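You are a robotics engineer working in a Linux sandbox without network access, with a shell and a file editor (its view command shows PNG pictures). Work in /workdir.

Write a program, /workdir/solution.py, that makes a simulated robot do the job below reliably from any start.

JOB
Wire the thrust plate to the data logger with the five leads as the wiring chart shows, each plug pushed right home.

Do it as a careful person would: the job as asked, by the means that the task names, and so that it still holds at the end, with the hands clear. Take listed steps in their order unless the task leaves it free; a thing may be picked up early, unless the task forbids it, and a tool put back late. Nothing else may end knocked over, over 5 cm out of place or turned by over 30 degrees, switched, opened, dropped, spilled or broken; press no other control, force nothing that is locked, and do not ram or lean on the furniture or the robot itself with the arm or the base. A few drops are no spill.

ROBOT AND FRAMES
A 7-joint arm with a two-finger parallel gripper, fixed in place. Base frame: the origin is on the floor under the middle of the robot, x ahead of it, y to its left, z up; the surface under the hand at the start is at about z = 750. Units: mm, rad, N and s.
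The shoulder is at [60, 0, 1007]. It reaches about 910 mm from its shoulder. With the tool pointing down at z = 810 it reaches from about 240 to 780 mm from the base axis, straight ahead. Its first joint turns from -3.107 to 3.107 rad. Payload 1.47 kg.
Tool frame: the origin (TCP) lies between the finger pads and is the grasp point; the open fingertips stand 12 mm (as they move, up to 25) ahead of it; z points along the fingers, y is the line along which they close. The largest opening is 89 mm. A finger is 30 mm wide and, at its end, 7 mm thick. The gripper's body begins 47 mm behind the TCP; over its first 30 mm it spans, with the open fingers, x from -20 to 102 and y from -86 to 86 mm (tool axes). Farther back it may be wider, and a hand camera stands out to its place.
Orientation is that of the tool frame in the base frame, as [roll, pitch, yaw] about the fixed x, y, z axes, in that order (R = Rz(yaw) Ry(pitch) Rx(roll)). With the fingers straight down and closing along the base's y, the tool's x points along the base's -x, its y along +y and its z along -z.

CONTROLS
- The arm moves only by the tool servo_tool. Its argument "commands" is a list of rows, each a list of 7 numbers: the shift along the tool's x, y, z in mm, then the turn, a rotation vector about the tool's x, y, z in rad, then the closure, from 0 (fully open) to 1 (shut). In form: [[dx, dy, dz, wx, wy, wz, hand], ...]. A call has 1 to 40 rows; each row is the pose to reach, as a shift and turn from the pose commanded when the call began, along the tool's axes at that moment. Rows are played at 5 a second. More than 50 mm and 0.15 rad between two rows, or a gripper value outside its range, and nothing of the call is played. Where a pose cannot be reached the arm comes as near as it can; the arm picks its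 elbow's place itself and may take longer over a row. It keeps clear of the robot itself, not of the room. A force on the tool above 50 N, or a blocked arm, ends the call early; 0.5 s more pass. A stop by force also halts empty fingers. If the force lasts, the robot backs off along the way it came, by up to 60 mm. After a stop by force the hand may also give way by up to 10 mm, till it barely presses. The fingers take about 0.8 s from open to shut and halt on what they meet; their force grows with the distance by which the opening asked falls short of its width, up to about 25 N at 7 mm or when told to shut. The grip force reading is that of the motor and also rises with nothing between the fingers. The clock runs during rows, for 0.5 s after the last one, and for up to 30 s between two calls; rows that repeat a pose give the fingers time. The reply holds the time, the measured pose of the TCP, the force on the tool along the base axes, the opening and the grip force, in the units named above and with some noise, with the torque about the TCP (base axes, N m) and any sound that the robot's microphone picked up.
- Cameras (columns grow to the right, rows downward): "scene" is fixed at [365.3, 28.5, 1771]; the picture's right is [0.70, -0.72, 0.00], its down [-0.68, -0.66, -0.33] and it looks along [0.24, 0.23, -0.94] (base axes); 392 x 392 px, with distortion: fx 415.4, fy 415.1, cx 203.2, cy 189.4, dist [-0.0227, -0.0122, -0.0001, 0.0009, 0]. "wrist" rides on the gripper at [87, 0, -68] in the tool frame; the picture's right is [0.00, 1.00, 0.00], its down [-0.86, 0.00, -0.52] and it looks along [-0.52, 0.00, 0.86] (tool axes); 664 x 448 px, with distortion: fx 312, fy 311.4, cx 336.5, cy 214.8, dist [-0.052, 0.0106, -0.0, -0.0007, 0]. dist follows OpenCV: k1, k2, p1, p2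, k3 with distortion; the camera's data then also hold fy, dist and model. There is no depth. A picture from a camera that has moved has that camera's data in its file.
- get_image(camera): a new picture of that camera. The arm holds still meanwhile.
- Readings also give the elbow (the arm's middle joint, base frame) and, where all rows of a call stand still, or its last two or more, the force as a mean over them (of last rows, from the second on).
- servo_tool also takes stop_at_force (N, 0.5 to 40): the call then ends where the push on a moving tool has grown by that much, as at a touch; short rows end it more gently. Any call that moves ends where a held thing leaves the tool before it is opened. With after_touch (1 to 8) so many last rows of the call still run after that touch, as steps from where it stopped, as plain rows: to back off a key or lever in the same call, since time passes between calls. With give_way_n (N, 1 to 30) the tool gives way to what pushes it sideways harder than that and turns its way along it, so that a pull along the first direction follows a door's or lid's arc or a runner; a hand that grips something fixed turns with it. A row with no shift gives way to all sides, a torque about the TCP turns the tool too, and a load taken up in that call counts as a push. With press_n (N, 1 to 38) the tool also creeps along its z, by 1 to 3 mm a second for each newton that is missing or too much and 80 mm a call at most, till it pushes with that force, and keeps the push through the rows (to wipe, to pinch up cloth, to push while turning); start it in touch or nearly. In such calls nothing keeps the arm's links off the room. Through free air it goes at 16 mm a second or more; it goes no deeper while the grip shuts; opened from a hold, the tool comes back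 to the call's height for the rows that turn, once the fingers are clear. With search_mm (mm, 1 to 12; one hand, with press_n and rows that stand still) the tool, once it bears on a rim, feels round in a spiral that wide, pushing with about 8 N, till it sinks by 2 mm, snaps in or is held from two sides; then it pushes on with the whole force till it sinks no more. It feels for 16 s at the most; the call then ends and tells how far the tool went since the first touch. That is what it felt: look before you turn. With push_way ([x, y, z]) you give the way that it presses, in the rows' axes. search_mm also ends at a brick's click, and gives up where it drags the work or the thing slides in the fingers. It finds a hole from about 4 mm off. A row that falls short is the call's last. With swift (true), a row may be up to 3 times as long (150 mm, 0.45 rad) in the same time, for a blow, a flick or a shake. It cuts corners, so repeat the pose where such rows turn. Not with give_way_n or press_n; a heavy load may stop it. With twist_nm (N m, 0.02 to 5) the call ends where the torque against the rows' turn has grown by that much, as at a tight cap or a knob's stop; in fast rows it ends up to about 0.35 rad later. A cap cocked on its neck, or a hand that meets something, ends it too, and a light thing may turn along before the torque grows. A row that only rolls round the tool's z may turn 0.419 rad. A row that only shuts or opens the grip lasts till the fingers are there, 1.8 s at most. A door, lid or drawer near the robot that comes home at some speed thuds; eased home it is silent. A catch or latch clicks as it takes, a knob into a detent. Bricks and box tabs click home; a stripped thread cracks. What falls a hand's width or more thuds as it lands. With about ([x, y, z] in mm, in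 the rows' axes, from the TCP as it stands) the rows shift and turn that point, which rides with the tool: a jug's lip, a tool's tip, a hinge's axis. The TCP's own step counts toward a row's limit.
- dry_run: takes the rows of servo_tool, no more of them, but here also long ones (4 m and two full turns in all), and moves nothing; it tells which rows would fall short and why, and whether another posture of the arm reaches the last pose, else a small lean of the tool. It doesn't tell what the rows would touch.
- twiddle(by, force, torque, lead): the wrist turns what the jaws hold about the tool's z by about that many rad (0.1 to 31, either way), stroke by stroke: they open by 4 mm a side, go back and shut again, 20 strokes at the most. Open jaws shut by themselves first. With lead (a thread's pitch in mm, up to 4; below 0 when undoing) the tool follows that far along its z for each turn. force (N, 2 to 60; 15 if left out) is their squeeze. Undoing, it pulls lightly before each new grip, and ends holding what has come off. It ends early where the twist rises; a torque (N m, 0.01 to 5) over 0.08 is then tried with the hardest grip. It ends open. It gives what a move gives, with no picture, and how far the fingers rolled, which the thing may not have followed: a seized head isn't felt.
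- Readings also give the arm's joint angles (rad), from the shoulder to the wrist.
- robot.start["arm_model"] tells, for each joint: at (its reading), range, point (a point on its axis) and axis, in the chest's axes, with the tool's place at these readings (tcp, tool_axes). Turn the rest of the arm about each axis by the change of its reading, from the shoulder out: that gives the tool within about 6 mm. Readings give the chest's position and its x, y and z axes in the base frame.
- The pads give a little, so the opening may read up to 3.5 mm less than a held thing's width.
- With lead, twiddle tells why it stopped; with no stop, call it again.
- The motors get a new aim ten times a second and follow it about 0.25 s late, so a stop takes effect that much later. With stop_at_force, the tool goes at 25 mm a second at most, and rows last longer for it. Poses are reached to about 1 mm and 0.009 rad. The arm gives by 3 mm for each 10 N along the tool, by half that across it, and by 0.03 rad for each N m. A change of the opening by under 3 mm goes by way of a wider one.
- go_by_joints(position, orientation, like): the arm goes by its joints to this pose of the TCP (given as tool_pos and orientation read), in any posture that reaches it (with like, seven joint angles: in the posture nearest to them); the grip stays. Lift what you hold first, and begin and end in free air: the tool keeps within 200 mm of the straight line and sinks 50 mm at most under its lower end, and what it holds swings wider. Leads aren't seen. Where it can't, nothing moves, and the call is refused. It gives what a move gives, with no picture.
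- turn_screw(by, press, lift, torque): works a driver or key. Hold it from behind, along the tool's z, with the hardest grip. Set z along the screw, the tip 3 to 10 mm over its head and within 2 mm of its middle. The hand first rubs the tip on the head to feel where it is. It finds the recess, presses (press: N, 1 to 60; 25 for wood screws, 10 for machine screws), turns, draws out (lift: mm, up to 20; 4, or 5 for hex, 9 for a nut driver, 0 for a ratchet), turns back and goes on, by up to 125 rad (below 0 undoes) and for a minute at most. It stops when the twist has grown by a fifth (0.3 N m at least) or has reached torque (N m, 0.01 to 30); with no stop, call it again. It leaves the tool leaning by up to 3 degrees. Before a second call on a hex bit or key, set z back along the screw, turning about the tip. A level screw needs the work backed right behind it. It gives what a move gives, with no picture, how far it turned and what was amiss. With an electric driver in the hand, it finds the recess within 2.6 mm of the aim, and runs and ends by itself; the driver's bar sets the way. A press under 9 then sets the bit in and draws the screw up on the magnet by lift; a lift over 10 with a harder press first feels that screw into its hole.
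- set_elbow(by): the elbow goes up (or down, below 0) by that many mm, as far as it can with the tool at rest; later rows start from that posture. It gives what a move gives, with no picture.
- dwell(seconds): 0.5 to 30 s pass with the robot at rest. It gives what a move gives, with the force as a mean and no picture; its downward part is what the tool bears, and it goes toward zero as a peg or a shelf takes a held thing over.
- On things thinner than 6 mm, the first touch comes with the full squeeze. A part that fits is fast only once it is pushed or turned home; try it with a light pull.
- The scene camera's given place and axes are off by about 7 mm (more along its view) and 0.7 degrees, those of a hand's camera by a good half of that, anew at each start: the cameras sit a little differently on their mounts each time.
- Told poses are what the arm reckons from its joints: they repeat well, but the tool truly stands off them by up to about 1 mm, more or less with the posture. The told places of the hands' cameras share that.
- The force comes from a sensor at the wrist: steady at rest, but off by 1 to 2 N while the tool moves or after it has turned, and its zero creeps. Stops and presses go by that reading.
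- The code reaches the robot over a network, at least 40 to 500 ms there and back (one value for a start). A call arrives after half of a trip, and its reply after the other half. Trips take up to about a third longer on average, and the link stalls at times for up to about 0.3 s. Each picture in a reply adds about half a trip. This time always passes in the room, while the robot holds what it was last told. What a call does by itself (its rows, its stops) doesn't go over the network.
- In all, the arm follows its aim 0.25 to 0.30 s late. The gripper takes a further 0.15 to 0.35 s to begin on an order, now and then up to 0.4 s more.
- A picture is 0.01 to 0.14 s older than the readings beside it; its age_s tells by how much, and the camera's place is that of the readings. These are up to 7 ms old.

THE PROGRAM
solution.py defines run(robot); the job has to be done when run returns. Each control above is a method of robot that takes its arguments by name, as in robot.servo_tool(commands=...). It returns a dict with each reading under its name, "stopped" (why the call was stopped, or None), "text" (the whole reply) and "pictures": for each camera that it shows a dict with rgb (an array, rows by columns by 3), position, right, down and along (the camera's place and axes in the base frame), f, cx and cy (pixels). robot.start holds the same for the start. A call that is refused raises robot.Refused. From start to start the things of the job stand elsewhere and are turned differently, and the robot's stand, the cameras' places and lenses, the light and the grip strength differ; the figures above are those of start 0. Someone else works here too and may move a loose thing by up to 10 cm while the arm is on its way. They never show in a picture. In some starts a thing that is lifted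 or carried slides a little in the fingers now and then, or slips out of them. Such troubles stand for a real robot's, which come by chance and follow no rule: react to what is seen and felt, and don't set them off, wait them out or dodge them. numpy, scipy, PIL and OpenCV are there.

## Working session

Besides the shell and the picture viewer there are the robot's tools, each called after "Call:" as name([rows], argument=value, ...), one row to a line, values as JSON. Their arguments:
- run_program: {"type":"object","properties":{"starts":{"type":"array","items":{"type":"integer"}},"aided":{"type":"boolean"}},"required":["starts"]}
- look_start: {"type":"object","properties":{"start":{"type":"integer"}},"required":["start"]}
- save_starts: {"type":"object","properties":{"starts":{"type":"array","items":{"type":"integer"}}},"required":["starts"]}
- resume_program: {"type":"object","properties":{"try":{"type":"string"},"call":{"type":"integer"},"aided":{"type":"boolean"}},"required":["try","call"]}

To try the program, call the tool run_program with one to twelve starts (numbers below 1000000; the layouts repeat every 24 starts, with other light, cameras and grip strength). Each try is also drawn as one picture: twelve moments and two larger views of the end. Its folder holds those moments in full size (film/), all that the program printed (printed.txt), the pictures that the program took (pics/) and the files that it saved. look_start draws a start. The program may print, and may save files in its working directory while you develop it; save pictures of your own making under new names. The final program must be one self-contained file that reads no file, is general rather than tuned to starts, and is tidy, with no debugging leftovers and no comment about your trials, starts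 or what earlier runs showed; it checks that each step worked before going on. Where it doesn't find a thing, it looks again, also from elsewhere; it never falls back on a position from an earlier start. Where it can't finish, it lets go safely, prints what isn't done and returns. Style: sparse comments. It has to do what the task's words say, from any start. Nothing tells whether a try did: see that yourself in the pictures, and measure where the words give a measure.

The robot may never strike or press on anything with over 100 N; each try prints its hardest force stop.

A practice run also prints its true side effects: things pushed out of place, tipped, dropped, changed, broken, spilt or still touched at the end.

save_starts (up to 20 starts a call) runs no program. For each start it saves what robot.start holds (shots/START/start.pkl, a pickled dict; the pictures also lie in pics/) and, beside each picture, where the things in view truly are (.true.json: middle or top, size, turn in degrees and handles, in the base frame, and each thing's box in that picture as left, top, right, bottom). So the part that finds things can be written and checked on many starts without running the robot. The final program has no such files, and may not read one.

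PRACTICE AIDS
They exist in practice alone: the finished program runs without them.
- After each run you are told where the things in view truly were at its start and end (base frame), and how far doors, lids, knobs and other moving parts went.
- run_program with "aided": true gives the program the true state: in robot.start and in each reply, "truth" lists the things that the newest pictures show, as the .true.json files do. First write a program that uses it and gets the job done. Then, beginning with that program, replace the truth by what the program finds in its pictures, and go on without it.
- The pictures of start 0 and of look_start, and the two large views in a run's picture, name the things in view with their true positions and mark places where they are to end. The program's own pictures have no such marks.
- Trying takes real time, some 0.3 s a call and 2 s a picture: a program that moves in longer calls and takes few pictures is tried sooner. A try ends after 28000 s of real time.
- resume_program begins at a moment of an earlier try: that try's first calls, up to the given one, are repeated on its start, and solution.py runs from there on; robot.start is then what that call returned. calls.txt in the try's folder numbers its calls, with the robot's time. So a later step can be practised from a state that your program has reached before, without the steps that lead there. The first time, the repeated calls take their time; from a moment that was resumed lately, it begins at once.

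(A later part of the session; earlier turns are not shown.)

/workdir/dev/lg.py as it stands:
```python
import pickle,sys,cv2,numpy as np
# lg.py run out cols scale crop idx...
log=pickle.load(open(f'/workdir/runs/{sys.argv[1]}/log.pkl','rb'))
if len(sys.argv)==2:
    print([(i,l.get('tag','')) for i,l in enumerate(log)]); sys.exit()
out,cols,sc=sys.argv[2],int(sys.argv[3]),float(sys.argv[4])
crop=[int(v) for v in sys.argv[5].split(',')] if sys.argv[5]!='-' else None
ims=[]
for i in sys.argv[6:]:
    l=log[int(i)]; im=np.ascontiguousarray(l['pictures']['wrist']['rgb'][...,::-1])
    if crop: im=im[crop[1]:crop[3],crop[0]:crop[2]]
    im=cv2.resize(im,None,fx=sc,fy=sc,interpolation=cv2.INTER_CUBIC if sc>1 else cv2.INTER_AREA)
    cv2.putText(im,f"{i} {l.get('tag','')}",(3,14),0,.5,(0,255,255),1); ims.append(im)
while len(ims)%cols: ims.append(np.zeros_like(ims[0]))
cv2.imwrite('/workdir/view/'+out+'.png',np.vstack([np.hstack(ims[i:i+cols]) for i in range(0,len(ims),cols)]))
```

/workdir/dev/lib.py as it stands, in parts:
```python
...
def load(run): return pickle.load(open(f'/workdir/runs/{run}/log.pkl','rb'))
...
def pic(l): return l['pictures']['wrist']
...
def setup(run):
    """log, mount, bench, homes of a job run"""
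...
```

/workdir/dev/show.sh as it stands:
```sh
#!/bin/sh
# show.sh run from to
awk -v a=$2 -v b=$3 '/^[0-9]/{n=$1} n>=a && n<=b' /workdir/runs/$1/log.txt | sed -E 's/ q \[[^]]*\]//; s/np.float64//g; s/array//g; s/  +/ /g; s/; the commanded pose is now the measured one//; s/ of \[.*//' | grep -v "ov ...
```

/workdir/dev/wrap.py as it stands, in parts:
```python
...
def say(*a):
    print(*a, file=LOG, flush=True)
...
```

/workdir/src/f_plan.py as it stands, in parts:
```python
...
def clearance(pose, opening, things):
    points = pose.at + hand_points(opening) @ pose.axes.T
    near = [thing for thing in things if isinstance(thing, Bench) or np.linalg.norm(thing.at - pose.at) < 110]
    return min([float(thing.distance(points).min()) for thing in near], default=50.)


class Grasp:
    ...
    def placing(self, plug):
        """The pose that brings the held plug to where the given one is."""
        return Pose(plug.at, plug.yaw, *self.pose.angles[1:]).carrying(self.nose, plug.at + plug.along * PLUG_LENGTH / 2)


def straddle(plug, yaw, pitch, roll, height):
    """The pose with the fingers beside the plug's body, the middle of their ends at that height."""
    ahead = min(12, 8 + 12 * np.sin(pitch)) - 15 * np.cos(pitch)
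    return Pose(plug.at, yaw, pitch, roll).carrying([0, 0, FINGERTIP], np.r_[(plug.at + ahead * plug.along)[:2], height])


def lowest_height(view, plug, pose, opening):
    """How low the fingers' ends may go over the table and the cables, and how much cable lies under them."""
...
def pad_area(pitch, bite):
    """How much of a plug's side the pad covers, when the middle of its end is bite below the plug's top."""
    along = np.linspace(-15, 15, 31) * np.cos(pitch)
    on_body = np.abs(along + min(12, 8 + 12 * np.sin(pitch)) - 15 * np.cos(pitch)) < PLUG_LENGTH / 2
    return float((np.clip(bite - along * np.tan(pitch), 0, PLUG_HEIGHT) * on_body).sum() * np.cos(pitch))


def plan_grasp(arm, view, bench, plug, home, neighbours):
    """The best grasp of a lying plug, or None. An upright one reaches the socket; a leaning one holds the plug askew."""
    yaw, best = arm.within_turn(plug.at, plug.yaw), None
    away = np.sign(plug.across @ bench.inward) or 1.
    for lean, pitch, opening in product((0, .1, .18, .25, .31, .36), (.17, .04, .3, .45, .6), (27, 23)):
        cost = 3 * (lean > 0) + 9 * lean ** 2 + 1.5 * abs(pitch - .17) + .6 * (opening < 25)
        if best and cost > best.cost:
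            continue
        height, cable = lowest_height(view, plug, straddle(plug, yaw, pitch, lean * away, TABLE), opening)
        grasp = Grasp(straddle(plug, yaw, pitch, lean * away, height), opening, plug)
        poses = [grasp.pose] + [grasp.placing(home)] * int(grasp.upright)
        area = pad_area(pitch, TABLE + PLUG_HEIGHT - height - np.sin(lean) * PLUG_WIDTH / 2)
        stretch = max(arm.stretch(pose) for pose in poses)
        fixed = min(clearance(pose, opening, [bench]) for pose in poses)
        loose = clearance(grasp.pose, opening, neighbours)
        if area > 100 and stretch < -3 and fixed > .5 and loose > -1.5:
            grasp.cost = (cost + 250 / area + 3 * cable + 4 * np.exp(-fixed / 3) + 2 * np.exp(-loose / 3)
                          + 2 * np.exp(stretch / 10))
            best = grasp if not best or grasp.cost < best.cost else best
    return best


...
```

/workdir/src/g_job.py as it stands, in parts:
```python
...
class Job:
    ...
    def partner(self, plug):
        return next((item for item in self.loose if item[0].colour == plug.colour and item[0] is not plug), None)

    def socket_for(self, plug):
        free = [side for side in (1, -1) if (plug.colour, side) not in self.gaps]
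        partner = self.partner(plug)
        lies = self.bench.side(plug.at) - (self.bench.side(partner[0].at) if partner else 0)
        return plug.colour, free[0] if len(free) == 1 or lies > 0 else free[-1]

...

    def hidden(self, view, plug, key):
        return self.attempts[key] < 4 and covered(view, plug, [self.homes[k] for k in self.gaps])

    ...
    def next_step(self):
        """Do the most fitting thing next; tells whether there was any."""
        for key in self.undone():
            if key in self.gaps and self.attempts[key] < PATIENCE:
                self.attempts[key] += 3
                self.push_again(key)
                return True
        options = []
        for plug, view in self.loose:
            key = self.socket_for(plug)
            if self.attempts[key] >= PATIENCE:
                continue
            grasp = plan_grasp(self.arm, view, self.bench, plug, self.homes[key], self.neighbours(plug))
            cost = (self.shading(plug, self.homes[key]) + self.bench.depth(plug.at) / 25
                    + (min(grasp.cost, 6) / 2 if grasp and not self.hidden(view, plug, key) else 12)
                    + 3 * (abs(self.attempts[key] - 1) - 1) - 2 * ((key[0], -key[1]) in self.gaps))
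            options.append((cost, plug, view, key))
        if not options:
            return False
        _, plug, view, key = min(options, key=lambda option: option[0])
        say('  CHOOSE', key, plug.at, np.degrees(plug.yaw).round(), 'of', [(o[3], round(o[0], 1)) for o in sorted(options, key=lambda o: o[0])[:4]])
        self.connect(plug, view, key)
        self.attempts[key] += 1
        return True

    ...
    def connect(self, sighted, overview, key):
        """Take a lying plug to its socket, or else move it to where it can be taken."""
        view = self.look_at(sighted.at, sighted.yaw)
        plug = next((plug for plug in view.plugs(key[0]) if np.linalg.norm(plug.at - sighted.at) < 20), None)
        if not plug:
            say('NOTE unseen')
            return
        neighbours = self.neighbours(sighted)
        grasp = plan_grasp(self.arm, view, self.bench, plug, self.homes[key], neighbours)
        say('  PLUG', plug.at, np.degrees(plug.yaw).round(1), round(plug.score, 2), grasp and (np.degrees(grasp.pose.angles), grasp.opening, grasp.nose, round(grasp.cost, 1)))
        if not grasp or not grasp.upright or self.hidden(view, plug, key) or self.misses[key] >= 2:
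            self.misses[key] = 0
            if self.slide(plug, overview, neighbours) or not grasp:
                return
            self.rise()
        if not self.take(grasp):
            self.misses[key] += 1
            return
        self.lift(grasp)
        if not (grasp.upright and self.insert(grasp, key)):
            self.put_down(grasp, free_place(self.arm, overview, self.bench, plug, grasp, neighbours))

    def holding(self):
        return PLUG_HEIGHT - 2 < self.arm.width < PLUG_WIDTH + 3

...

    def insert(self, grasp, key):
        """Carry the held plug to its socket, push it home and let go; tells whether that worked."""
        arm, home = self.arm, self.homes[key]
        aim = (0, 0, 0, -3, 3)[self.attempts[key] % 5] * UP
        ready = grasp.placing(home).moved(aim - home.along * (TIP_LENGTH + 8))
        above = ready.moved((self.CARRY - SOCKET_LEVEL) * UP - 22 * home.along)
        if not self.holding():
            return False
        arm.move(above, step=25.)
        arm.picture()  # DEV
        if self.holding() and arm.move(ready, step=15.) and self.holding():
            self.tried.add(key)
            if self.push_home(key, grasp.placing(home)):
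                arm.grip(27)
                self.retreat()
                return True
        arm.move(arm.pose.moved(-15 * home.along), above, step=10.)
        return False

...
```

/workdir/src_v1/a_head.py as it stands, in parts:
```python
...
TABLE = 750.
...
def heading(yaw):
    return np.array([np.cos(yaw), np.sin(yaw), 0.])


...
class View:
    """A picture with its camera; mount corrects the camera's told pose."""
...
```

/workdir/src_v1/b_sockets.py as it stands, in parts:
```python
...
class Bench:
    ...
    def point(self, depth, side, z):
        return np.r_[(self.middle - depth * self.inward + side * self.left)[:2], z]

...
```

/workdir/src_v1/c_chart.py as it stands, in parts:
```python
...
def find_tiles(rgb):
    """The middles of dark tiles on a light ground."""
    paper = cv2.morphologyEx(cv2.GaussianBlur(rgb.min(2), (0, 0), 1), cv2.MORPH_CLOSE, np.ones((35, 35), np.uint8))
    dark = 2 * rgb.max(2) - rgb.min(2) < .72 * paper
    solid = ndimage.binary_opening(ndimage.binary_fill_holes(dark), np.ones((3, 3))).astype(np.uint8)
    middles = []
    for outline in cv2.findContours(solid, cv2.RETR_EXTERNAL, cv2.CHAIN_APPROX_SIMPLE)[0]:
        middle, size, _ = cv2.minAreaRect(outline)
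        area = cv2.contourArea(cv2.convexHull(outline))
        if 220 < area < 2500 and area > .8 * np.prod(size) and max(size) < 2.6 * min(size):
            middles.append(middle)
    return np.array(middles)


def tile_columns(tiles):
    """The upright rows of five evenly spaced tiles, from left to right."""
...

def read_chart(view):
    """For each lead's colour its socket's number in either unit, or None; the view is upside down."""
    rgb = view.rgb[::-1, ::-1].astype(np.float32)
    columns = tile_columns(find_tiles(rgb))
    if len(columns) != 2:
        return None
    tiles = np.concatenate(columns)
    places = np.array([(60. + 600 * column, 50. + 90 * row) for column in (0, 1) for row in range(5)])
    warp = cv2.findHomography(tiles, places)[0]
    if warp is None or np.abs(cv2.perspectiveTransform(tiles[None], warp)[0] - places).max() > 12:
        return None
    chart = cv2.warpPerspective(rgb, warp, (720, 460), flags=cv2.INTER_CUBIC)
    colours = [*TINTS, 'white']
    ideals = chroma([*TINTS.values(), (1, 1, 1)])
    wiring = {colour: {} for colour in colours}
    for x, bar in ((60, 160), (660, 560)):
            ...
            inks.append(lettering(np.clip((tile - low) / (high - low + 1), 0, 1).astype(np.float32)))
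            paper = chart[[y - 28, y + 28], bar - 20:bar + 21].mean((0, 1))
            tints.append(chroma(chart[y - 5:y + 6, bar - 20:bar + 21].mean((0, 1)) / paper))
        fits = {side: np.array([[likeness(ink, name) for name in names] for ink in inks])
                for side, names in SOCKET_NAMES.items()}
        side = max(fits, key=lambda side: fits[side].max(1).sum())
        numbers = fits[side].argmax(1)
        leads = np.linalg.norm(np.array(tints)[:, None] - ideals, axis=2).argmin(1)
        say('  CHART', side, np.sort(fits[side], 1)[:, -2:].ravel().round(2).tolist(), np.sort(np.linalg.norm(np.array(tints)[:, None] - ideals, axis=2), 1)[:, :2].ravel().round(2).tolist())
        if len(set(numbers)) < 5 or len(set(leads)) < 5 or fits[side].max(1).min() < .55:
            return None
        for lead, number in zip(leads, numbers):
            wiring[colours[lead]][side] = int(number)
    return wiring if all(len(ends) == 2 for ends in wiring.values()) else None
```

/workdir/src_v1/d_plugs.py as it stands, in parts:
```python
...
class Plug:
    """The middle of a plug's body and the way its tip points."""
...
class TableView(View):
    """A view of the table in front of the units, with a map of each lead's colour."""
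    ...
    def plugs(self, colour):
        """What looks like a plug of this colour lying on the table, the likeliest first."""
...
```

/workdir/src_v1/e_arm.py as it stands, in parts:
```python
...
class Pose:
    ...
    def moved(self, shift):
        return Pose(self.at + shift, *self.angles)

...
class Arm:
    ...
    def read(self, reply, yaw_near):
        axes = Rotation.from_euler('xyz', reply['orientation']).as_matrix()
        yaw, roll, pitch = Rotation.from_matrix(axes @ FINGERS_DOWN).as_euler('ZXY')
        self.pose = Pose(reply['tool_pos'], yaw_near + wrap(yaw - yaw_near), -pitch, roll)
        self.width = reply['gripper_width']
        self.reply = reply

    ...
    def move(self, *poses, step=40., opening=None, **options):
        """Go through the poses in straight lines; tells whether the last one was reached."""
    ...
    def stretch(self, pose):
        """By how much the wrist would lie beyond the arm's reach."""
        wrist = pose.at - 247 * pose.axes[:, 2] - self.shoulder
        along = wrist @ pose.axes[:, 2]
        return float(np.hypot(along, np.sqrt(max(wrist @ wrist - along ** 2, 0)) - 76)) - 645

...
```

Call:
run_program(starts=[147,152,159,160,167,155,153,148], aided=true)

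```text
start 147: the program ran to its end; ended at 175 s after 60 calls; force stops 0; side effects: none; picture: runs/012_start147/film.png
truly, at the start (base frame, mm): white lead middle [444.0, 178.0, 756.0]; white plug middle [480.0, 347.0, 757.0], turned -37.0 degrees; white plug middle [513.0, 5.0, 757.0], turned -146.0 degrees; red lead middle [492.0, 181.0, 753.0]; red plug middle [498.0, 475.0, 757.0], turned 179.0 degrees; red plug middle [491.0, -113.0, 757.0], turned 1.0 degrees; green lead middle [316.0, 91.0, 754.0]; green plug middle [307.0, 325.0, 758.0], turned 179.0 degrees; green plug middle [326.0, -143.0, 757.0], turned 1.0 degrees; blue lead middle [389.0, 195.0, 753.0]; blue plug middle [384.0, 489.0, 757.0], turned -179.0 degrees; blue plug middle [395.0, -100.0, 757.0], turned 1.0 degrees; yellow lead middle [324.0, 227.0, 754.0]; yellow plug middle [348.0, 458.0, 757.0], turned 176.0 degrees; yellow plug middle [328.0, -3.0, 758.0], turned 9.0 degrees
truly, at the end (base frame, mm): white lead middle [430.0, 177.0, 756.0]; white plug middle [480.0, 347.0, 757.0], turned -36.0 degrees; white plug middle [482.0, 0.0, 757.0], turned -148.0 degrees; red lead middle [485.0, 182.0, 753.0]; red plug middle [471.0, 473.0, 757.0], turned -168.0 degrees; red plug middle [471.0, -111.0, 757.0], turned 1.0 degrees; green lead middle [316.0, 91.0, 754.0]; green plug middle [307.0, 325.0, 758.0], turned 179.0 degrees; green plug middle [326.0, -143.0, 757.0], turned 1.0 degrees; blue lead middle [389.0, 195.0, 753.0]; blue plug middle [384.0, 489.0, 757.0], turned -179.0 degrees; blue plug middle [395.0, -100.0, 757.0], turned 1.0 degrees; yellow lead middle [324.0, 227.0, 754.0]; yellow plug middle [348.0, 458.0, 757.0], turned 176.0 degrees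; yellow plug middle [328.0, -3.0, 758.0], turned 9.0 degrees

start 152: the program ran to its end; ended at 181 s after 60 calls; force stops 0; side effects: none; picture: runs/012_start152/film.png
truly, at the start (base frame, mm): white lead middle [547.0, 207.0, 753.0]; white plug middle [571.0, 399.0, 757.0], turned 168.0 degrees; white plug middle [540.0, 15.0, 757.0], turned -1.0 degrees; red lead middle [526.0, 275.0, 753.0]; red plug middle [553.0, 568.0, 757.0], turned 175.0 degrees; red plug middle [500.0, -19.0, 757.0], turned -5.0 degrees; green lead middle [443.0, 270.0, 754.0]; green plug middle [370.0, 486.0, 758.0], turned -150.0 degrees; green plug middle [461.0, 37.0, 757.0], turned 0.0 degrees; blue lead middle [443.0, 314.0, 753.0]; blue plug middle [464.0, 608.0, 757.0], turned 176.0 degrees; blue plug middle [426.0, 20.0, 757.0], turned -4.0 degrees; yellow lead middle [385.0, 355.0, 753.0]; yellow plug middle [381.0, 590.0, 757.0], turned -179.0 degrees; yellow plug middle [388.0, 121.0, 757.0], turned 1.0 degrees
truly, at the end (base frame, mm): white lead middle [543.0, 218.0, 753.0]; white plug middle [562.0, 409.0, 757.0], turned 177.0 degrees; white plug middle [532.0, 27.0, 757.0], turned 2.0 degrees; red lead middle [523.0, 275.0, 753.0]; red plug middle [532.0, 568.0, 757.0], turned -180.0 degrees; red plug middle [500.0, -19.0, 757.0], turned -5.0 degrees; green lead middle [443.0, 270.0, 754.0]; green plug middle [370.0, 486.0, 758.0], turned -150.0 degrees; green plug middle [461.0, 37.0, 757.0], turned 0.0 degrees; blue lead middle [441.0, 314.0, 753.0]; blue plug middle [464.0, 608.0, 757.0], turned 176.0 degrees; blue plug middle [421.0, 21.0, 757.0], turned -4.0 degrees; yellow lead middle [385.0, 355.0, 753.0]; yellow plug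 middle [381.0, 590.0, 757.0], turned -179.0 degrees; yellow plug middle [388.0, 121.0, 757.0], turned 1.0 degrees

start 159: the program ran to its end; ended at 180 s after 60 calls; force stops 0; side effects: none; picture: runs/012_start159/film.png
truly, at the start (base frame, mm): white lead middle [497.0, 190.0, 753.0]; white plug middle [503.0, 382.0, 759.0], turned 177.0 degrees; white plug middle [504.0, -3.0, 757.0], turned 3.0 degrees; red lead middle [471.0, 209.0, 753.0]; red plug middle [446.0, 502.0, 757.0], turned -177.0 degrees; red plug middle [497.0, -85.0, 757.0], turned 5.0 degrees; green lead middle [368.0, 77.0, 753.0]; green plug middle [417.0, 307.0, 757.0], turned 168.0 degrees; green plug middle [316.0, -152.0, 757.0], turned -14.0 degrees; blue lead middle [439.0, 254.0, 753.0]; blue plug middle [510.0, 537.0, 757.0], turned 174.0 degrees; blue plug middle [375.0, -31.0, 757.0], turned -14.0 degrees; yellow lead middle [319.0, 197.0, 753.0]; yellow plug middle [314.0, 431.0, 757.0], turned -179.0 degrees; yellow plug middle [323.0, -37.0, 757.0], turned 1.0 degrees
truly, at the end (base frame, mm): white lead middle [488.0, 190.0, 753.0]; white plug middle [491.0, 383.0, 757.0], turned 177.0 degrees; white plug middle [493.0, -2.0, 757.0], turned 4.0 degrees; red lead middle [466.0, 209.0, 753.0]; red plug middle [446.0, 502.0, 757.0], turned -177.0 degrees; red plug middle [477.0, -86.0, 757.0], turned 5.0 degrees; green lead middle [368.0, 77.0, 753.0]; green plug middle [417.0, 307.0, 757.0], turned 168.0 degrees; green plug middle [316.0, -152.0, 757.0], turned -14.0 degrees; blue lead middle [432.0, 238.0, 753.0]; blue plug middle [497.0, 524.0, 757.0], turned 168.0 degrees; blue plug middle [373.0, -48.0, 757.0], turned -9.0 degrees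; yellow lead middle [319.0, 197.0, 753.0]; yellow plug middle [314.0, 431.0, 757.0], turned -179.0 degrees; yellow plug middle [323.0, -37.0, 757.0], turned 1.0 degrees

start 160: the program ran to its end; ended at 178 s after 59 calls; force stops 0; side effects: none; picture: runs/012_start160/film.png
truly, at the start (base frame, mm): white lead middle [559.0, 242.0, 753.0]; white plug middle [573.0, 433.0, 757.0], turned 178.0 degrees; white plug middle [547.0, 50.0, 757.0], turned -1.0 degrees; red lead middle [536.0, 364.0, 753.0]; red plug middle [569.0, 657.0, 757.0], turned 174.0 degrees; red plug middle [504.0, 71.0, 757.0], turned -6.0 degrees; green lead middle [457.0, 357.0, 753.0]; green plug middle [471.0, 591.0, 757.0], turned 177.0 degrees; green plug middle [443.0, 123.0, 757.0], turned -3.0 degrees; blue lead middle [487.0, 307.0, 753.0]; blue plug middle [525.0, 599.0, 757.0], turned 173.0 degrees; blue plug middle [449.0, 15.0, 757.0], turned -7.0 degrees; yellow lead middle [368.0, 248.0, 753.0]; yellow plug middle [357.0, 482.0, 757.0], turned -177.0 degrees; yellow plug middle [379.0, 14.0, 757.0], turned 3.0 degrees
truly, at the end (base frame, mm): white lead middle [557.0, 248.0, 753.0]; white plug middle [566.0, 440.0, 757.0], turned -179.0 degrees; white plug middle [548.0, 57.0, 757.0], turned 1.0 degrees; red lead middle [536.0, 364.0, 753.0]; red plug middle [569.0, 657.0, 757.0], turned 174.0 degrees; red plug middle [504.0, 71.0, 757.0], turned -6.0 degrees; green lead middle [455.0, 357.0, 753.0]; green plug middle [471.0, 591.0, 757.0], turned 177.0 degrees; green plug middle [443.0, 123.0, 757.0], turned -4.0 degrees; blue lead middle [470.0, 296.0, 753.0]; blue plug middle [521.0, 584.0, 757.0], turned 157.0 degrees; blue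 plug middle [448.0, 2.0, 757.0], turned -7.0 degrees; yellow lead middle [368.0, 248.0, 753.0]; yellow plug middle [357.0, 482.0, 757.0], turned -177.0 degrees; yellow plug middle [379.0, 14.0, 757.0], turned 3.0 degrees

start 167: the program ran to its end; ended at 194 s after 59 calls; force stops 0; side effects: none; picture: runs/012_start167/film.png
truly, at the start (base frame, mm): white lead middle [521.0, 181.0, 755.0]; white plug middle [528.0, 372.0, 757.0], turned 176.0 degrees; white plug middle [564.0, 3.0, 758.0], turned 34.0 degrees; red lead middle [533.0, 208.0, 753.0]; red plug middle [553.0, 499.0, 757.0], turned 177.0 degrees; red plug middle [528.0, -83.0, 757.0], turned 1.0 degrees; green lead middle [455.0, 290.0, 753.0]; green plug middle [456.0, 524.0, 757.0], turned 180.0 degrees; green plug middle [455.0, 55.0, 757.0], turned 0.0 degrees; blue lead middle [431.0, 259.0, 753.0]; blue plug middle [421.0, 553.0, 757.0], turned -178.0 degrees; blue plug middle [441.0, -35.0, 757.0], turned 2.0 degrees; yellow lead middle [383.0, 229.0, 753.0]; yellow plug middle [369.0, 463.0, 757.0], turned -177.0 degrees; yellow plug middle [396.0, -5.0, 757.0], turned 3.0 degrees; mug middle [640.0, -320.0, 972.0], turned -120.0 degrees
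truly, at the end (base frame, mm): white lead middle [518.0, 180.0, 755.0]; white plug middle [528.0, 372.0, 757.0], turned 176.0 degrees; white plug middle [531.0, -9.0, 758.0], turned 15.0 degrees; red lead middle [528.0, 208.0, 753.0]; red plug middle [523.0, 497.0, 757.0], turned -168.0 degrees; red plug middle [528.0, -83.0, 757.0], turned 5.0 degrees; green lead middle [455.0, 290.0, 753.0]; green plug middle [456.0, 524.0, 757.0], turned 180.0 degrees; green plug middle [455.0, 55.0, 757.0], turned 0.0 degrees; blue lead middle [430.0, 259.0, 753.0]; blue plug middle [411.0, 552.0, 757.0], turned -174.0 degrees; blue plug middle [441.0, -35.0, 757.0], turned 2.0 degrees; yellow lead middle [383.0, 229.0, 753.0]; yellow plug middle [369.0, 463.0, 757.0], turned -177.0 degrees; yellow plug middle [396.0, -5.0, 757.0], turned 3.0 degrees

start 155: the program ran to its end; ended at 163 s after 62 calls; force stops 0; side effects: none; picture: runs/012_start155/film.png
truly, at the start (base frame, mm): white lead middle [589.0, 182.0, 753.0]; white plug middle [580.0, 375.0, 757.0], turned -178.0 degrees; white plug middle [597.0, -11.0, 757.0], turned 2.0 degrees; red lead middle [532.0, 278.0, 753.0]; red plug middle [505.0, 571.0, 757.0], turned -179.0 degrees; red plug middle [560.0, -16.0, 757.0], turned 4.0 degrees; green lead middle [527.0, 292.0, 754.0]; green plug middle [575.0, 516.0, 757.0], turned 179.0 degrees; green plug middle [490.0, 67.0, 757.0], turned 1.0 degrees; blue lead middle [458.0, 257.0, 753.0]; blue plug middle [453.0, 551.0, 757.0], turned -179.0 degrees; blue plug middle [463.0, -38.0, 757.0], turned 1.0 degrees; yellow lead middle [424.0, 301.0, 753.0]; yellow plug middle [419.0, 535.0, 757.0], turned -179.0 degrees; yellow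 plug middle [430.0, 67.0, 757.0], turned 1.0 degrees
truly, at the end (base frame, mm): white lead middle [582.0, 189.0, 753.0]; white plug middle [570.0, 377.0, 757.0], turned -171.0 degrees; white plug middle [585.0, -1.0, 757.0], turned 8.0 degrees; red lead middle [529.0, 279.0, 753.0]; red plug middle [504.0, 573.0, 757.0], turned 179.0 degrees; red plug middle [539.0, -14.0, 757.0], turned -7.0 degrees; green lead middle [524.0, 294.0, 754.0]; green plug middle [576.0, 520.0, 757.0], turned 172.0 degrees; green plug middle [490.0, 66.0, 757.0], turned 2.0 degrees; blue lead middle [458.0, 257.0, 753.0]; blue plug middle [453.0, 551.0, 757.0], turned -179.0 degrees; blue plug middle [463.0, -38.0, 757.0], turned 1.0 degrees; yellow lead middle [424.0, 301.0, 753.0]; yellow plug middle [419.0, 535.0, 757.0], turned -179.0 degrees; yellow plug middle [430.0, 67.0, 757.0], turned 1.0 degrees

start 153: the program ran to its end; ended at 163 s after 59 calls; force stops 0; side effects: none; picture: runs/012_start153/film.png
truly, at the start (base frame, mm): white lead middle [522.0, 265.0, 753.0]; white plug middle [518.0, 458.0, 757.0], turned -179.0 degrees; white plug middle [526.0, 73.0, 757.0], turned 1.0 degrees; red lead middle [555.0, 228.0, 753.0]; red plug middle [554.0, 522.0, 757.0], turned -180.0 degrees; red plug middle [557.0, -67.0, 757.0], turned 0.0 degrees; green lead middle [490.0, 229.0, 753.0]; green plug middle [459.0, 462.0, 757.0], turned -172.0 degrees; green plug middle [521.0, -3.0, 757.0], turned 8.0 degrees; blue lead middle [425.0, 288.0, 753.0]; blue plug middle [407.0, 566.0, 757.0], turned -167.0 degrees; blue plug middle [427.0, 8.0, 758.0], turned 15.0 degrees; yellow lead middle [418.0, 143.0, 754.0]; yellow plug middle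 [390.0, 372.0, 757.0], turned -167.0 degrees; yellow plug middle [419.0, -90.0, 757.0], turned 2.0 degrees
truly, at the end (base frame, mm): white lead middle [522.0, 265.0, 753.0]; white plug middle [518.0, 458.0, 757.0], turned -179.0 degrees; white plug middle [526.0, 73.0, 757.0], turned 1.0 degrees; red lead middle [549.0, 230.0, 753.0]; red plug middle [516.0, 517.0, 757.0], turned -163.0 degrees; red plug middle [519.0, -62.0, 757.0], turned -14.0 degrees; green lead middle [490.0, 229.0, 753.0]; green plug middle [459.0, 462.0, 757.0], turned -172.0 degrees; green plug middle [518.0, -3.0, 757.0], turned 4.0 degrees; blue lead middle [425.0, 288.0, 753.0]; blue plug middle [407.0, 566.0, 757.0], turned -167.0 degrees; blue plug middle [427.0, 8.0, 758.0], turned 15.0 degrees; yellow lead middle [418.0, 143.0, 754.0]; yellow plug middle [390.0, 372.0, 757.0], turned -167.0 degrees; yellow plug middle [419.0, -90.0, 757.0], turned 2.0 degrees

start 148: the program ran to its end; ended at 152 s after 51 calls; force stops 0; side effects: none; picture: runs/012_start148/film.png
truly, at the start (base frame, mm): white lead middle [548.0, 227.0, 754.0]; white plug middle [517.0, 414.0, 757.0], turned -162.0 degrees; white plug middle [550.0, 35.0, 757.0], turned 0.0 degrees; red lead middle [544.0, 315.0, 753.0]; red plug middle [587.0, 606.0, 757.0], turned 171.0 degrees; red plug middle [479.0, 27.0, 757.0], turned -16.0 degrees; green lead middle [479.0, 310.0, 753.0]; green plug middle [502.0, 542.0, 757.0], turned 176.0 degrees; green plug middle [458.0, 77.0, 757.0], turned -6.0 degrees; blue lead middle [495.0, 250.0, 753.0]; blue plug middle [455.0, 541.0, 757.0], turned -177.0 degrees; blue plug middle [540.0, -41.0, 757.0], turned 4.0 degrees; yellow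 lead middle [371.0, 204.0, 753.0]; yellow plug middle [353.0, 438.0, 757.0], turned -175.0 degrees; yellow plug middle [390.0, -30.0, 757.0], turned 5.0 degrees; mug middle [640.0, -320.0, 972.0], turned -120.0 degrees
truly, at the end (base frame, mm): white lead middle [549.0, 235.0, 754.0]; white plug middle [518.0, 421.0, 758.0], turned -161.0 degrees; white plug middle [541.0, 43.0, 757.0], turned -4.0 degrees; red lead middle [543.0, 316.0, 753.0]; red plug middle [587.0, 606.0, 757.0], turned 171.0 degrees; red plug middle [484.0, 28.0, 757.0], turned -16.0 degrees; green lead middle [479.0, 310.0, 753.0]; green plug middle [502.0, 542.0, 757.0], turned 176.0 degrees; green plug middle [458.0, 77.0, 757.0], turned -6.0 degrees; blue lead middle [493.0, 249.0, 753.0]; blue plug middle [454.0, 541.0, 757.0], turned -177.0 degrees; blue plug middle [524.0, -43.0, 757.0], turned -1.0 degrees; yellow lead middle [371.0, 204.0, 753.0]; yellow plug middle [353.0, 438.0, 757.0], turned -175.0 degrees; yellow plug middle [390.0, -30.0, 757.0], turned 5.0 degrees
```

```bash
cd /workdir && python3 dev/sum.py 012; dev/show.sh 012_start152 12 24 250; grep -h -A2 "CHART -1" runs/012*/log.txt | grep -v "^--" | grep CHART | cut -c1-80; grep -c "survey PIC" runs/012*/log.txt
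```

```text
012_start147 175s w-@12 slide [-120.    7.] [-60.  -1.] d17 went [-15.  -7.] -1 | r+@22 slide [90.  0.] [-40. -10.] d34 went [-21.   0.] 4 | r-@32 slide [-60.   0.] [-40.  10.] d40 went [-20.   0.] -2 | w-@42 slide [60.  0.] [-50.   2.] d31 went [-18.  -3.] -3 | r+@51 slide [0. 0.] [-29. -10.] d55 went [-7. -0.] 6
012_start148 151s r+@12 notouch went [-0.  3.] 0 | w-@16 slide [270.   0.] [-41.  50.] d31 jump went [-9.  6.] -2 | b-@29 slide [60.  0.] [-31.   4.] d42 went [-15.  -4.] -6 | r-@38 slide [0. 0.] [16. 19.] d101 went [ 4. -0.] 2 | r+@47 notouch went [-0.  2.] 0
012_start152 180s w+@12 slide [90.  0.] [-62.  -2.] d11 went [-6.  1.] 3 | r+@22 slide [90.  0.] [-41.  -6.] d28 went [-21.   1.] 4 | w-@32 slide [0. 0.] [-30.  48.] d42 went [-7.  9.] 4 | b-@41 slide [0. 0.] [-20.   6.] d155 went [-6. -2.] -1 | w+@50 slide [90.  7.] [-61.  -8.] d17 went [-4.  1.] 2
012_start153 162s r-@12 slide [-60.   0.] [-40.  10.] d24 went [-22.  -1.] -4 | r+@22 slide [90.  0.] [-40. -10.] d28 went [-24.  -3.] 9 | r-@32 slide [0. 0.] [-59.  20.] d45 went [-9. -1.] -3 | r+@41 slide [0. 0.] [-19.  -8.] d51 went [-14.  -4.] 4 | r-@50 slide [0. 0.] [-19.   8.] d53 went [-10.   0.] -3
012_start155 163s w-@16 slide [-90.   0.] [-33.  46.] d35 went [-5.  4.] 4 | w+@26 slide [0. 0.] [-39. -13.] d53 went [-10.   0.] 3 | r-@35 slide [0. 0.] [-20.   3.] d73 went [-7. -1.] -4 | w-@44 slide [60.  0.] [-24.  43.] d41 went [-6.  2.] 3 | r-@53 slide [0. 0.] [-20.   5.] d80 went [-12.   1.] -6
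012_start159 180s b+@12 slide [0. 0.] [-24. -43.] d22 went [-6. -5.] 0 | w-@21 slide [-90.   0.] [-51.   9.] d28 jump went [-11.  -1.] 2 | w+@32 slide [90.  0.] [-61. -10.] d28 went [-12.   2.] 0 | r-@42 slide [90.  0.] [-41.   2.] d36 went [-18.  -3.] -5 | b+@51 slide [-0.  0.] [-20. -39.] d28 went [ -6. -10.] 2
012_start160 177s w+@18 slide [90.  7.] [-81. -18.] d9 went [-3.  1.] -1 | r+@28 notouch went [0. 2.] 0 | w-@32 slide [270.   0.] [ 0. 20.] d35 jump went [2. 5.] 4 | w+@45 slide [90.  7.] [-60. -14.] d12 went [-4.  2.] 0 | r+@55 notouch went [0. 2.] 0
012_start167 192s w-@12 slide [-120.    7.] [-60.  -2.] d18 went [-12.  -8.] -8 | r+@22 slide [90.  0.] [-40.  -8.] d29 went [-20.  -0.] 7 | b+@32 slide [0. 0.] [-20.  -6.] d161 went [-10.  -5.] 5 | w-@41 slide [60.  0.] [-50. -12.] d30 went [-21. -11.] -12 | r+@50 slide [0. 0.] [-29. -10.] d48 went [-11.  -1.] 5
12 take_stock>overlook PIC 5
 CHOOSE ('white', 1) [570.6 400.1 757.5]
14 look_at PIC 6
NOTE slide [90. 0.] [-62. -2.] d11
15 slide>move t 38.0 [557. 403.4 880.1] [168.1 -0. -14.1] F [-0.1 -0.1 0.2] w 0.0 
16 slide>move t 42.5 [556.1 402.5 792.1] [168. -0.1 -14.5] F [-0.1 0. -0.2] w 0.0 
17 slide t 47.0 [495. 401.2 774.9] [168.1 -0.1 -14.5] F [-0.5 -0.6 3.4] w 0.0 
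18 slide>move t 48.4 [494.6 400.6 787.6] [168. -0.1 -14.5] F [ 0. -0.1 -0.2] w 0.0 
19 rise>move t 50.1 [495.1 401.3 875.8] [168. -0.1 -14.5] F [ 0.1 0. -0.1] w 0.0 
22 take_stock>overlook PIC 7
NOTE went [-6. 1.] 3
 CHOOSE ('red', 1) [553. 567.9 757.5]
24 look_at PIC 8
NOTE slide [90. 0.] [-41. -6.] d28
  CHART -1 [0.46000000834465027, 0.9200000166893005, 0.47999998927116394, 0.9100
  CHART -1 [0.46000000834465027, 0.8999999761581421, 0.47999998927116394, 0.9399
  CHART -1 [0.4300000071525574, 0.9200000166893005, 0.5199999809265137, 0.939999
  CHART -1 [0.4399999976158142, 0.9200000166893005, 0.49000000953674316, 0.94999
  CHART -1 [0.44999998807907104, 0.9100000262260437, 0.49000000953674316, 0.9100
  CHART -1 [0.4399999976158142, 0.9200000166893005, 0.5099999904632568, 0.939999
  CHART -1 [0.4300000071525574, 0.9100000262260437, 0.49000000953674316, 0.94999
  CHART -1 [0.46000000834465027, 0.8700000047683716, 0.4699999988079071, 0.92000
runs/012_start147/log.txt:5
runs/012_start148/log.txt:5
runs/012_start152/log.txt:5
runs/012_start153/log.txt:5
runs/012_start155/log.txt:7
runs/012_start159/log.txt:5
runs/012_start160/log.txt:8
runs/012_start167/log.txt:5
```

```bash
cd /workdir && cp src_v1/*.py src/ && rm -r src_v1 && python3 - <<'EOF'
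s=open('/workdir/src/g_job.py').read()
s=s.replace('''    def insert(self''','''    def tow(self, grasp, plug, other):
        """Draw the lead's other plug away from the units by pulling on the held one."""
        span = np.linalg.norm(plug.at - other.at) + 110
        depth = 205 - self.bench.depth(other.at)
        side = self.bench.side(other.at) + np.sign(self.bench.side(plug.at) - self.bench.side(other.at)) * np.sqrt(
            max(span ** 2 - depth ** 2, 0))
        place = self.bench.point(205, side, self.CARRY)
        yaw = np.arctan2(place[1] - other.at[1], place[0] - other.at[0])
        pose = grasp.placing(Plug(plug.colour, place, yaw))
        self.arm.move(pose.moved(-130 * heading(yaw)), step=25.)
        self.arm.move(pose, step=5., stop_at_force=6)

    def insert(self''')
open('/workdir/src/g_job.py','w').write(s)
EOF
cd dev; cat > t14.py <<'EOF'
from lib import *
from itertools import product
class FakeArm(Arm):
    def __init__(s): s.shoulder=np.array([60,0,1007.])
arm=FakeArm()
for run,idx,c in (('012_start148',6,'red'),('012_start160',None,'red')):
    log,m,B,H=setup(run)
    for i,l in enumerate(log):
        if 'look_at' not in l['tag']: continue
        v=TableView(pic(l),m,B); P=[p for p in v.plugs(c) if p.at[1]>600]
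        if P: break
    p=P[0]; print(run,i,p.at,np.degrees(p.yaw),B.depth(p.at),B.side(p.at))
    away=np.sign(p.across@B.inward)
    for lean,pitch in product((0,.18,.31),(.04,.3,.45,.6)):
        h,cable=lowest_height(v,p,straddle(p,p.yaw,pitch,lean*away,TABLE),23); pose=straddle(p,p.yaw,pitch,lean*away,h)
        print(lean,pitch,'h %.1f area %d stretch %d fixed %.1f'%(h-750,pad_area(pitch,765-h-np.sin(lean)*8.5),arm.stretch(pose),clearance(pose,23,[B])))
EOF
python3 t14.py; cd ..; python3 dev/lg.py 012_start155 o1 3 .66 - 1 2 3;  python3 dev/lg.py 012_start160 o2 3 .66 - 2 3 4; python3 dev/lg.py 012_start148 o3 3 .66 - 5 6 7; python3 -c "
import cv2,numpy as np
cv2.imwrite('view/out.png',np.vstack([cv2.imread('view/o%d.png'%k) for k in (1,2,3)]))"
```

```text
012_start148 6 [588.2 603.3 757.5] 80.30968081048624 -4.644646025406059 365.27724580926
0 0.04 h 2.3 area 287 stretch 66 fixed 14.5
0 0.3 h 6.4 area 217 stretch 13 fixed -3.8
0 0.45 h 8.7 area 165 stretch -12 fixed -13.2
0 0.6 h 10.7 area 123 stretch -35 fixed -20.2
0.18 0.04 h 5.8 area 172 stretch 41 fixed 18.5
0.18 0.3 h 9.8 area 86 stretch -9 fixed 1.4
0.18 0.45 h 12.0 area 62 stretch -34 fixed -6.7
0.18 0.6 h 14.1 area 48 stretch -53 fixed -7.4
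0.31 0.04 h 8.3 area 91 stretch 26 fixed 21.2
0.31 0.3 h 12.2 area 25 stretch -23 fixed 6.3
0.31 0.45 h 14.3 area 20 stretch -47 fixed 3.4
0.31 0.6 h 16.3 area 17 stretch -65 fixed 2.1
012_start160 11 [569.2 654.7 757.5] 82.99488159855537 13.33964088392707 365.60434991940394
0 0.04 h 2.3 area 287 stretch 93 fixed 17.7
0 0.3 h 6.4 area 217 stretch 40 fixed -2.2
0 0.45 h 8.7 area 165 stretch 13 fixed -7.9
0 0.6 h 10.7 area 123 stretch -8 fixed -7.7
0.18 0.04 h 5.8 area 172 stretch 69 fixed 22.3
0.18 0.3 h 9.8 area 86 stretch 18 fixed 8.7
0.18 0.45 h 12.0 area 62 stretch -6 fixed 7.5
0.18 0.6 h 14.1 area 48 stretch -27 fixed 2.3
0.31 0.04 h 8.3 area 91 stretch 54 fixed 30.6
0.31 0.3 h 12.2 area 25 stretch 3 fixed 20.8
0.31 0.45 h 14.3 area 20 stretch -19 fixed 13.7
0.31 0.6 h 16.3 area 17 stretch -38 fixed 6.1
```

View /workdir/view/out.png

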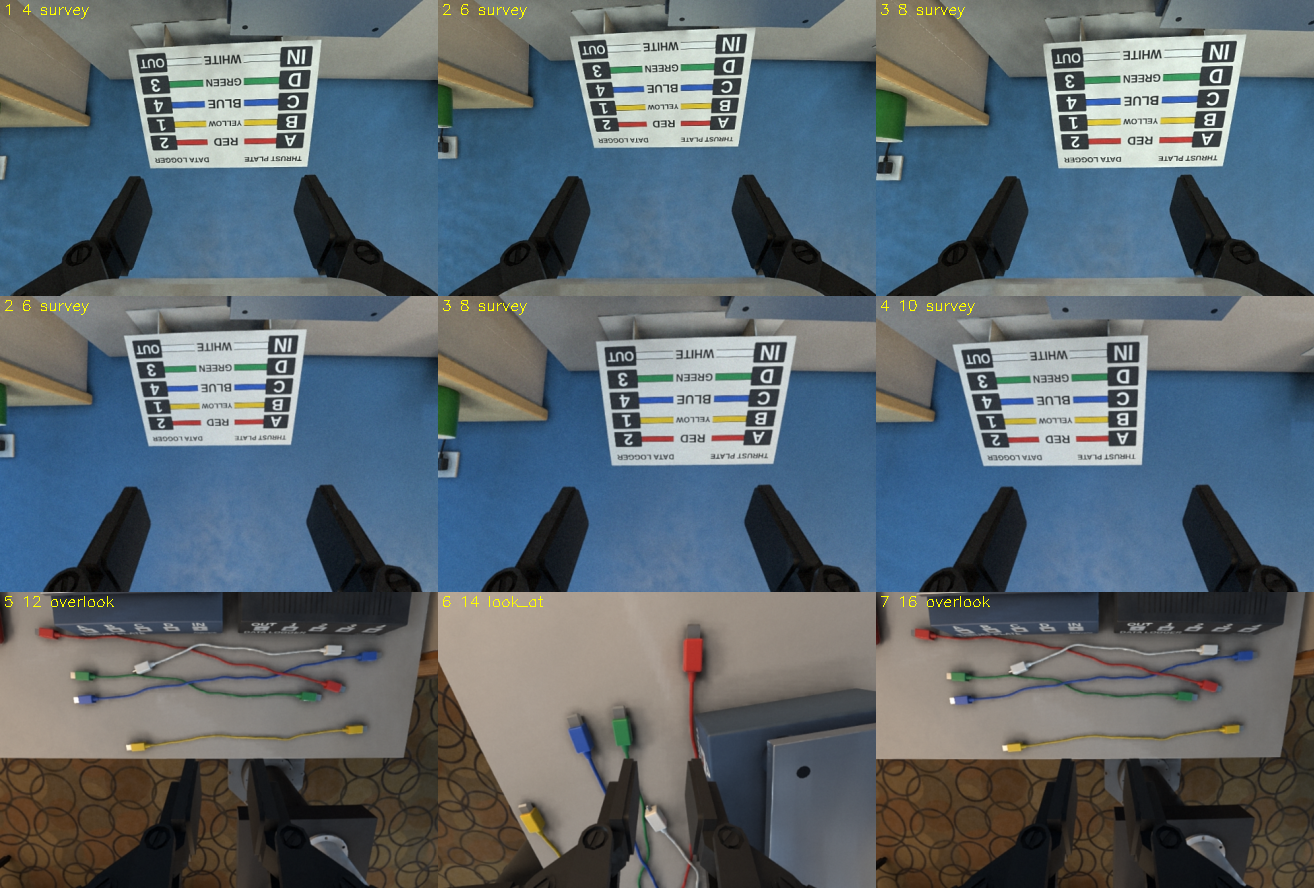

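```bash
cd /workdir/dev && cat > t12.py <<'EOF'
from lib import *
ims=[]
for r,i in [('012_start155',1),('012_start155',2),('012_start160',1),('012_start160',2),('012_start160',3),('012_start160',4)]:
    rgb=np.ascontiguousarray(pic(load(r)[i])['rgb'][::-1,::-1]); f=rgb.astype(np.float32); T=find_tiles(f)
    paper = cv2.morphologyEx(cv2.GaussianBlur(f.min(2), (0, 0), 1), cv2.MORPH_CLOSE, np.ones((35, 35), np.uint8))
    dark = 2 * f.max(2) - f.min(2) < .72 * paper
    print(len(T),len(tile_columns(T)),read_chart(View(pic(load(r)[i]))) is not None)
    rgb[dark]=(90,0,0)
    for t in T: cv2.circle(rgb,(int(t[0]),int(t[1])),3,(255,0,255),-1)
    ims.append(rgb[180:420,110:550,::-1])
top=np.vstack([np.hstack(ims[:3]),np.hstack(ims[3:])])
cv2.imwrite('/workdir/view/out.png',top)
EOF
python3 t12.py; cd ..; dev/show.sh 011_start16 74 88 200 | grep -A1 "PLUG\|PUSH\|grip"
```

```text
12 3 False
13 3 False
13 3 False
11 3 False
12 3 False
13 2 True
 PLUG [568.8 655. 757.5] 83.1 0.98 (([ 83.1, 25.8, -10.3]), 27, ([12.9, -0. , 34.8]), (5.2))
77 take>move t 186.0 [564. 643.2 870.7] [ 83.3 26.1 -10.2] F [ 0. 0. -0.1] w 27.2 
--
79 take>grip t 191.9 [563.4 643. 785.3] [ 82.7 25.7 -10.5] F [0.3 0.3 1.4] w 17.6 
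80 lift>move t 193.6 [522.7 642.3 833.5] [ 82.7 25.7 -10.5] F [ 0. 0.2 -0.1] w 17.2 
--
 PUSH ('red', 1) off [1. 1.2 1.8] snap
86 insert>grip t 204.6 [556.2 554.7 812.3] [-0.7 21.6 -1.8] F [-0.1 0.1 0.1] w 27.2 
87 retreat>move t 206.2 [545.4 555.7 875.2] [-0.7 21.6 -1.8] F [0.1 0.2 0.3] w 27.2 
```

View /workdir/view/out.png

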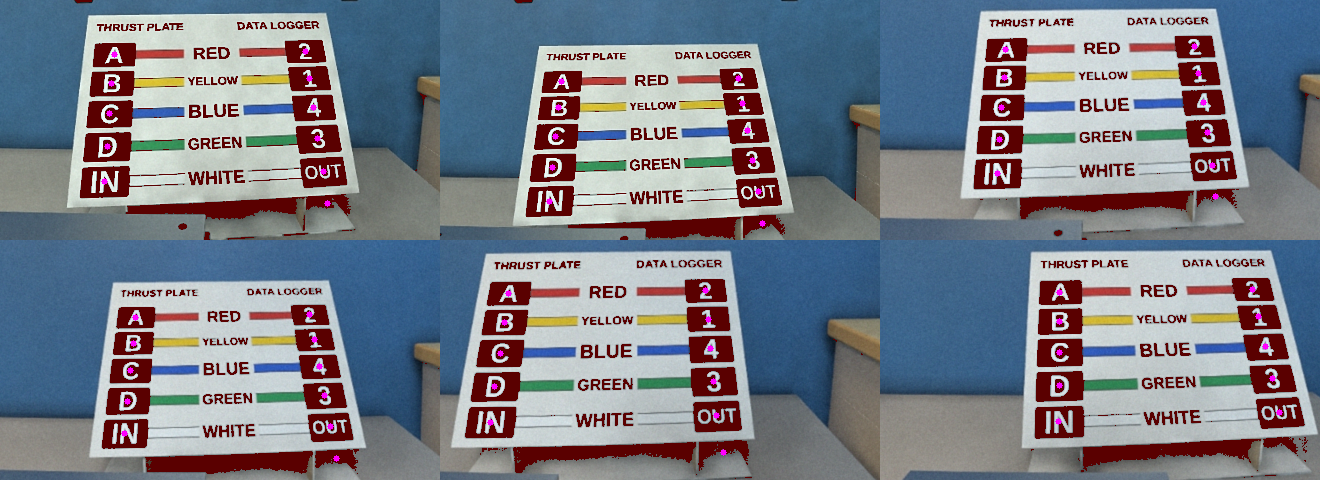

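```bash
cd /workdir && python3 - <<'EOF'
s=open('/workdir/src/c_chart.py').read()
s=s.replace('''def read_chart(view):
    """For each lead's colour its socket's number in either unit, or None; the view is upside down."""
    rgb = view.rgb[::-1, ::-1].astype(np.float32)
    columns = tile_columns(find_tiles(rgb))
    if len(columns) != 2:
        return None
    tiles = np.concatenate(columns)
''','''def read_rows(rgb, tiles):
''')
s+='''

def read_chart(view):
    """For each lead's colour its socket's number in either unit, or None; the view is upside down."""
    rgb = view.rgb[::-1, ::-1].astype(np.float32)
    readings = (read_rows(rgb, np.concatenate(pair)) for pair in combinations(tile_columns(find_tiles(rgb)), 2))
    return next(filter(None, readings), None)
'''
s=s.replace("solid = ndimage.binary_opening(ndimage.binary_fill_holes(dark), np.ones((3, 3))).astype(np.uint8)","grey = np.ptp(rgb, axis=2) < .3 * paper\n    solid = ndimage.binary_opening(ndimage.binary_fill_holes(dark) & grey, np.ones((3, 3))).astype(np.uint8)")
s=s.replace("        say('  CHART', side, np.sort(fits[side], 1)[:, -2:].ravel().round(2).tolist(), np.sort(np.linalg.norm(np.array(tints)[:, None] - ideals, axis=2), 1)[:, :2].ravel().round(2).tolist())\n","")
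open('/workdir/src/c_chart.py','w').write(s)
s=open('/workdir/src/a_head.py').read()
s=s.replace("from itertools import product","from itertools import combinations, product")
open('/workdir/src/a_head.py','w').write(s)

s=open('/workdir/src/f_plan.py').read()
s=s.replace("product((0, .1, .18, .25, .31, .36), (.17, .04, .3, .45, .6), (27, 23))","product((0, .08, .13, .18, .25, .31), (.17, .04, .3, .38, .45, .53, .6), (27, 23))")
s=s.replace("if area > 100 and stretch","if area > (90 if grasp.upright else 60) and stretch")
open('/workdir/src/f_plan.py','w').write(s)

s=open('/workdir/src/g_job.py').read()
s=s.replace('''        if not (grasp.upright and self.insert(grasp, key)):
''','''        if grasp.upright and self.holding() and self.stranded(self.partner(sighted)):
            self.tow(grasp, plug, self.partner(sighted)[0])
        if not (grasp.upright and self.insert(grasp, key)):
''')
s=s.replace('''    def hidden(self''','''    def stranded(self, item):
        """Whether the units or the arm's reach leave no way to take a lying plug."""
        return item and not plan_grasp(self.arm, item[1], self.bench, item[0], self.homes[self.socket_for(item[0])], [])

    def hidden(self''')
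s=s.replace("not self.hidden(view, plug, key) else 12)","not self.hidden(view, plug, key) else 25)")
s=s.replace("- 2 * ((key[0], -key[1]) in self.gaps))","- 2 * ((key[0], -key[1]) in self.gaps)\n                    - 8 * bool(self.stranded(self.partner(plug))))")
open('/workdir/src/g_job.py','w').write(s)
EOF
cd dev; python3 - <<'EOF'
from lib import *
W={'red': {1: 4, -1: 2}, 'yellow': {1: 3, -1: 1}, 'blue': {1: 2, -1: 4}, 'green': {1: 1, -1: 3}, 'white': {1: 0, -1: 0}}
for d in sorted(glob.glob('/workdir/runs/012*')):
    L=[l for l in load(d.split('/')[-1]) if 'survey' in l['tag']][1:-3]
    print([read_chart(View(pic(l)))==W for l in L],end=' ')
EOF
python3 t11.py 010 011 | awk '{printf "%s ",$2}'; echo; python3 t9.py | sed 's/array//g' | tr '|' '\n' | grep "None\|COV\|^[0-9]" | grep -B1 "None\|COV" | cut -c1-110; cd ..; dev/build.sh dev
```

```text
[True] [True] [True] [True] [True, True, True] [True] [True, True, True, True] [True] OK OK OK None OK None OK None OK None None OK OK OK OK None 
3 9 4.1 2.8 r+1 d34 p0.04 r-0.25 w27 h7.6 c6.4 ->[-50. -12.] c1.8 0.4s 
 y+1 d184 COV p0.04 r0.00 w27 h4.6 c2.3 pinch None 
 b+1 d148 None pinch (([  1., -50.]), ([ 41., -57.])) 
 w-1 d19 None pinch (([-38.,  64.]), ([-56.,  42.]))
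--
8 10 4.8 2.7 r+1 d29 p0.04 r-0.25 w23 h7.1 c7.7 ->[-53. -22.] c3.0 0.4s 
 w+1 d12 None pinch None
--
16 10 4.8 2.5 r+1 d12 p0.53 r-0.13 w23 h12.2 c9.8 ->[-92. -11.] c3.1 0.5s 
 w+1 d10 None pinch None
--
23 10 3.3 1.6 r-1 d53 p0.04 r0.13 w27 h5.1 c4.7 ->[-30.   7.] c1.7 0.3s 
 w-1 d18 None pinch None
1076 /workdir/solution.py
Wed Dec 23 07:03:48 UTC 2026
```

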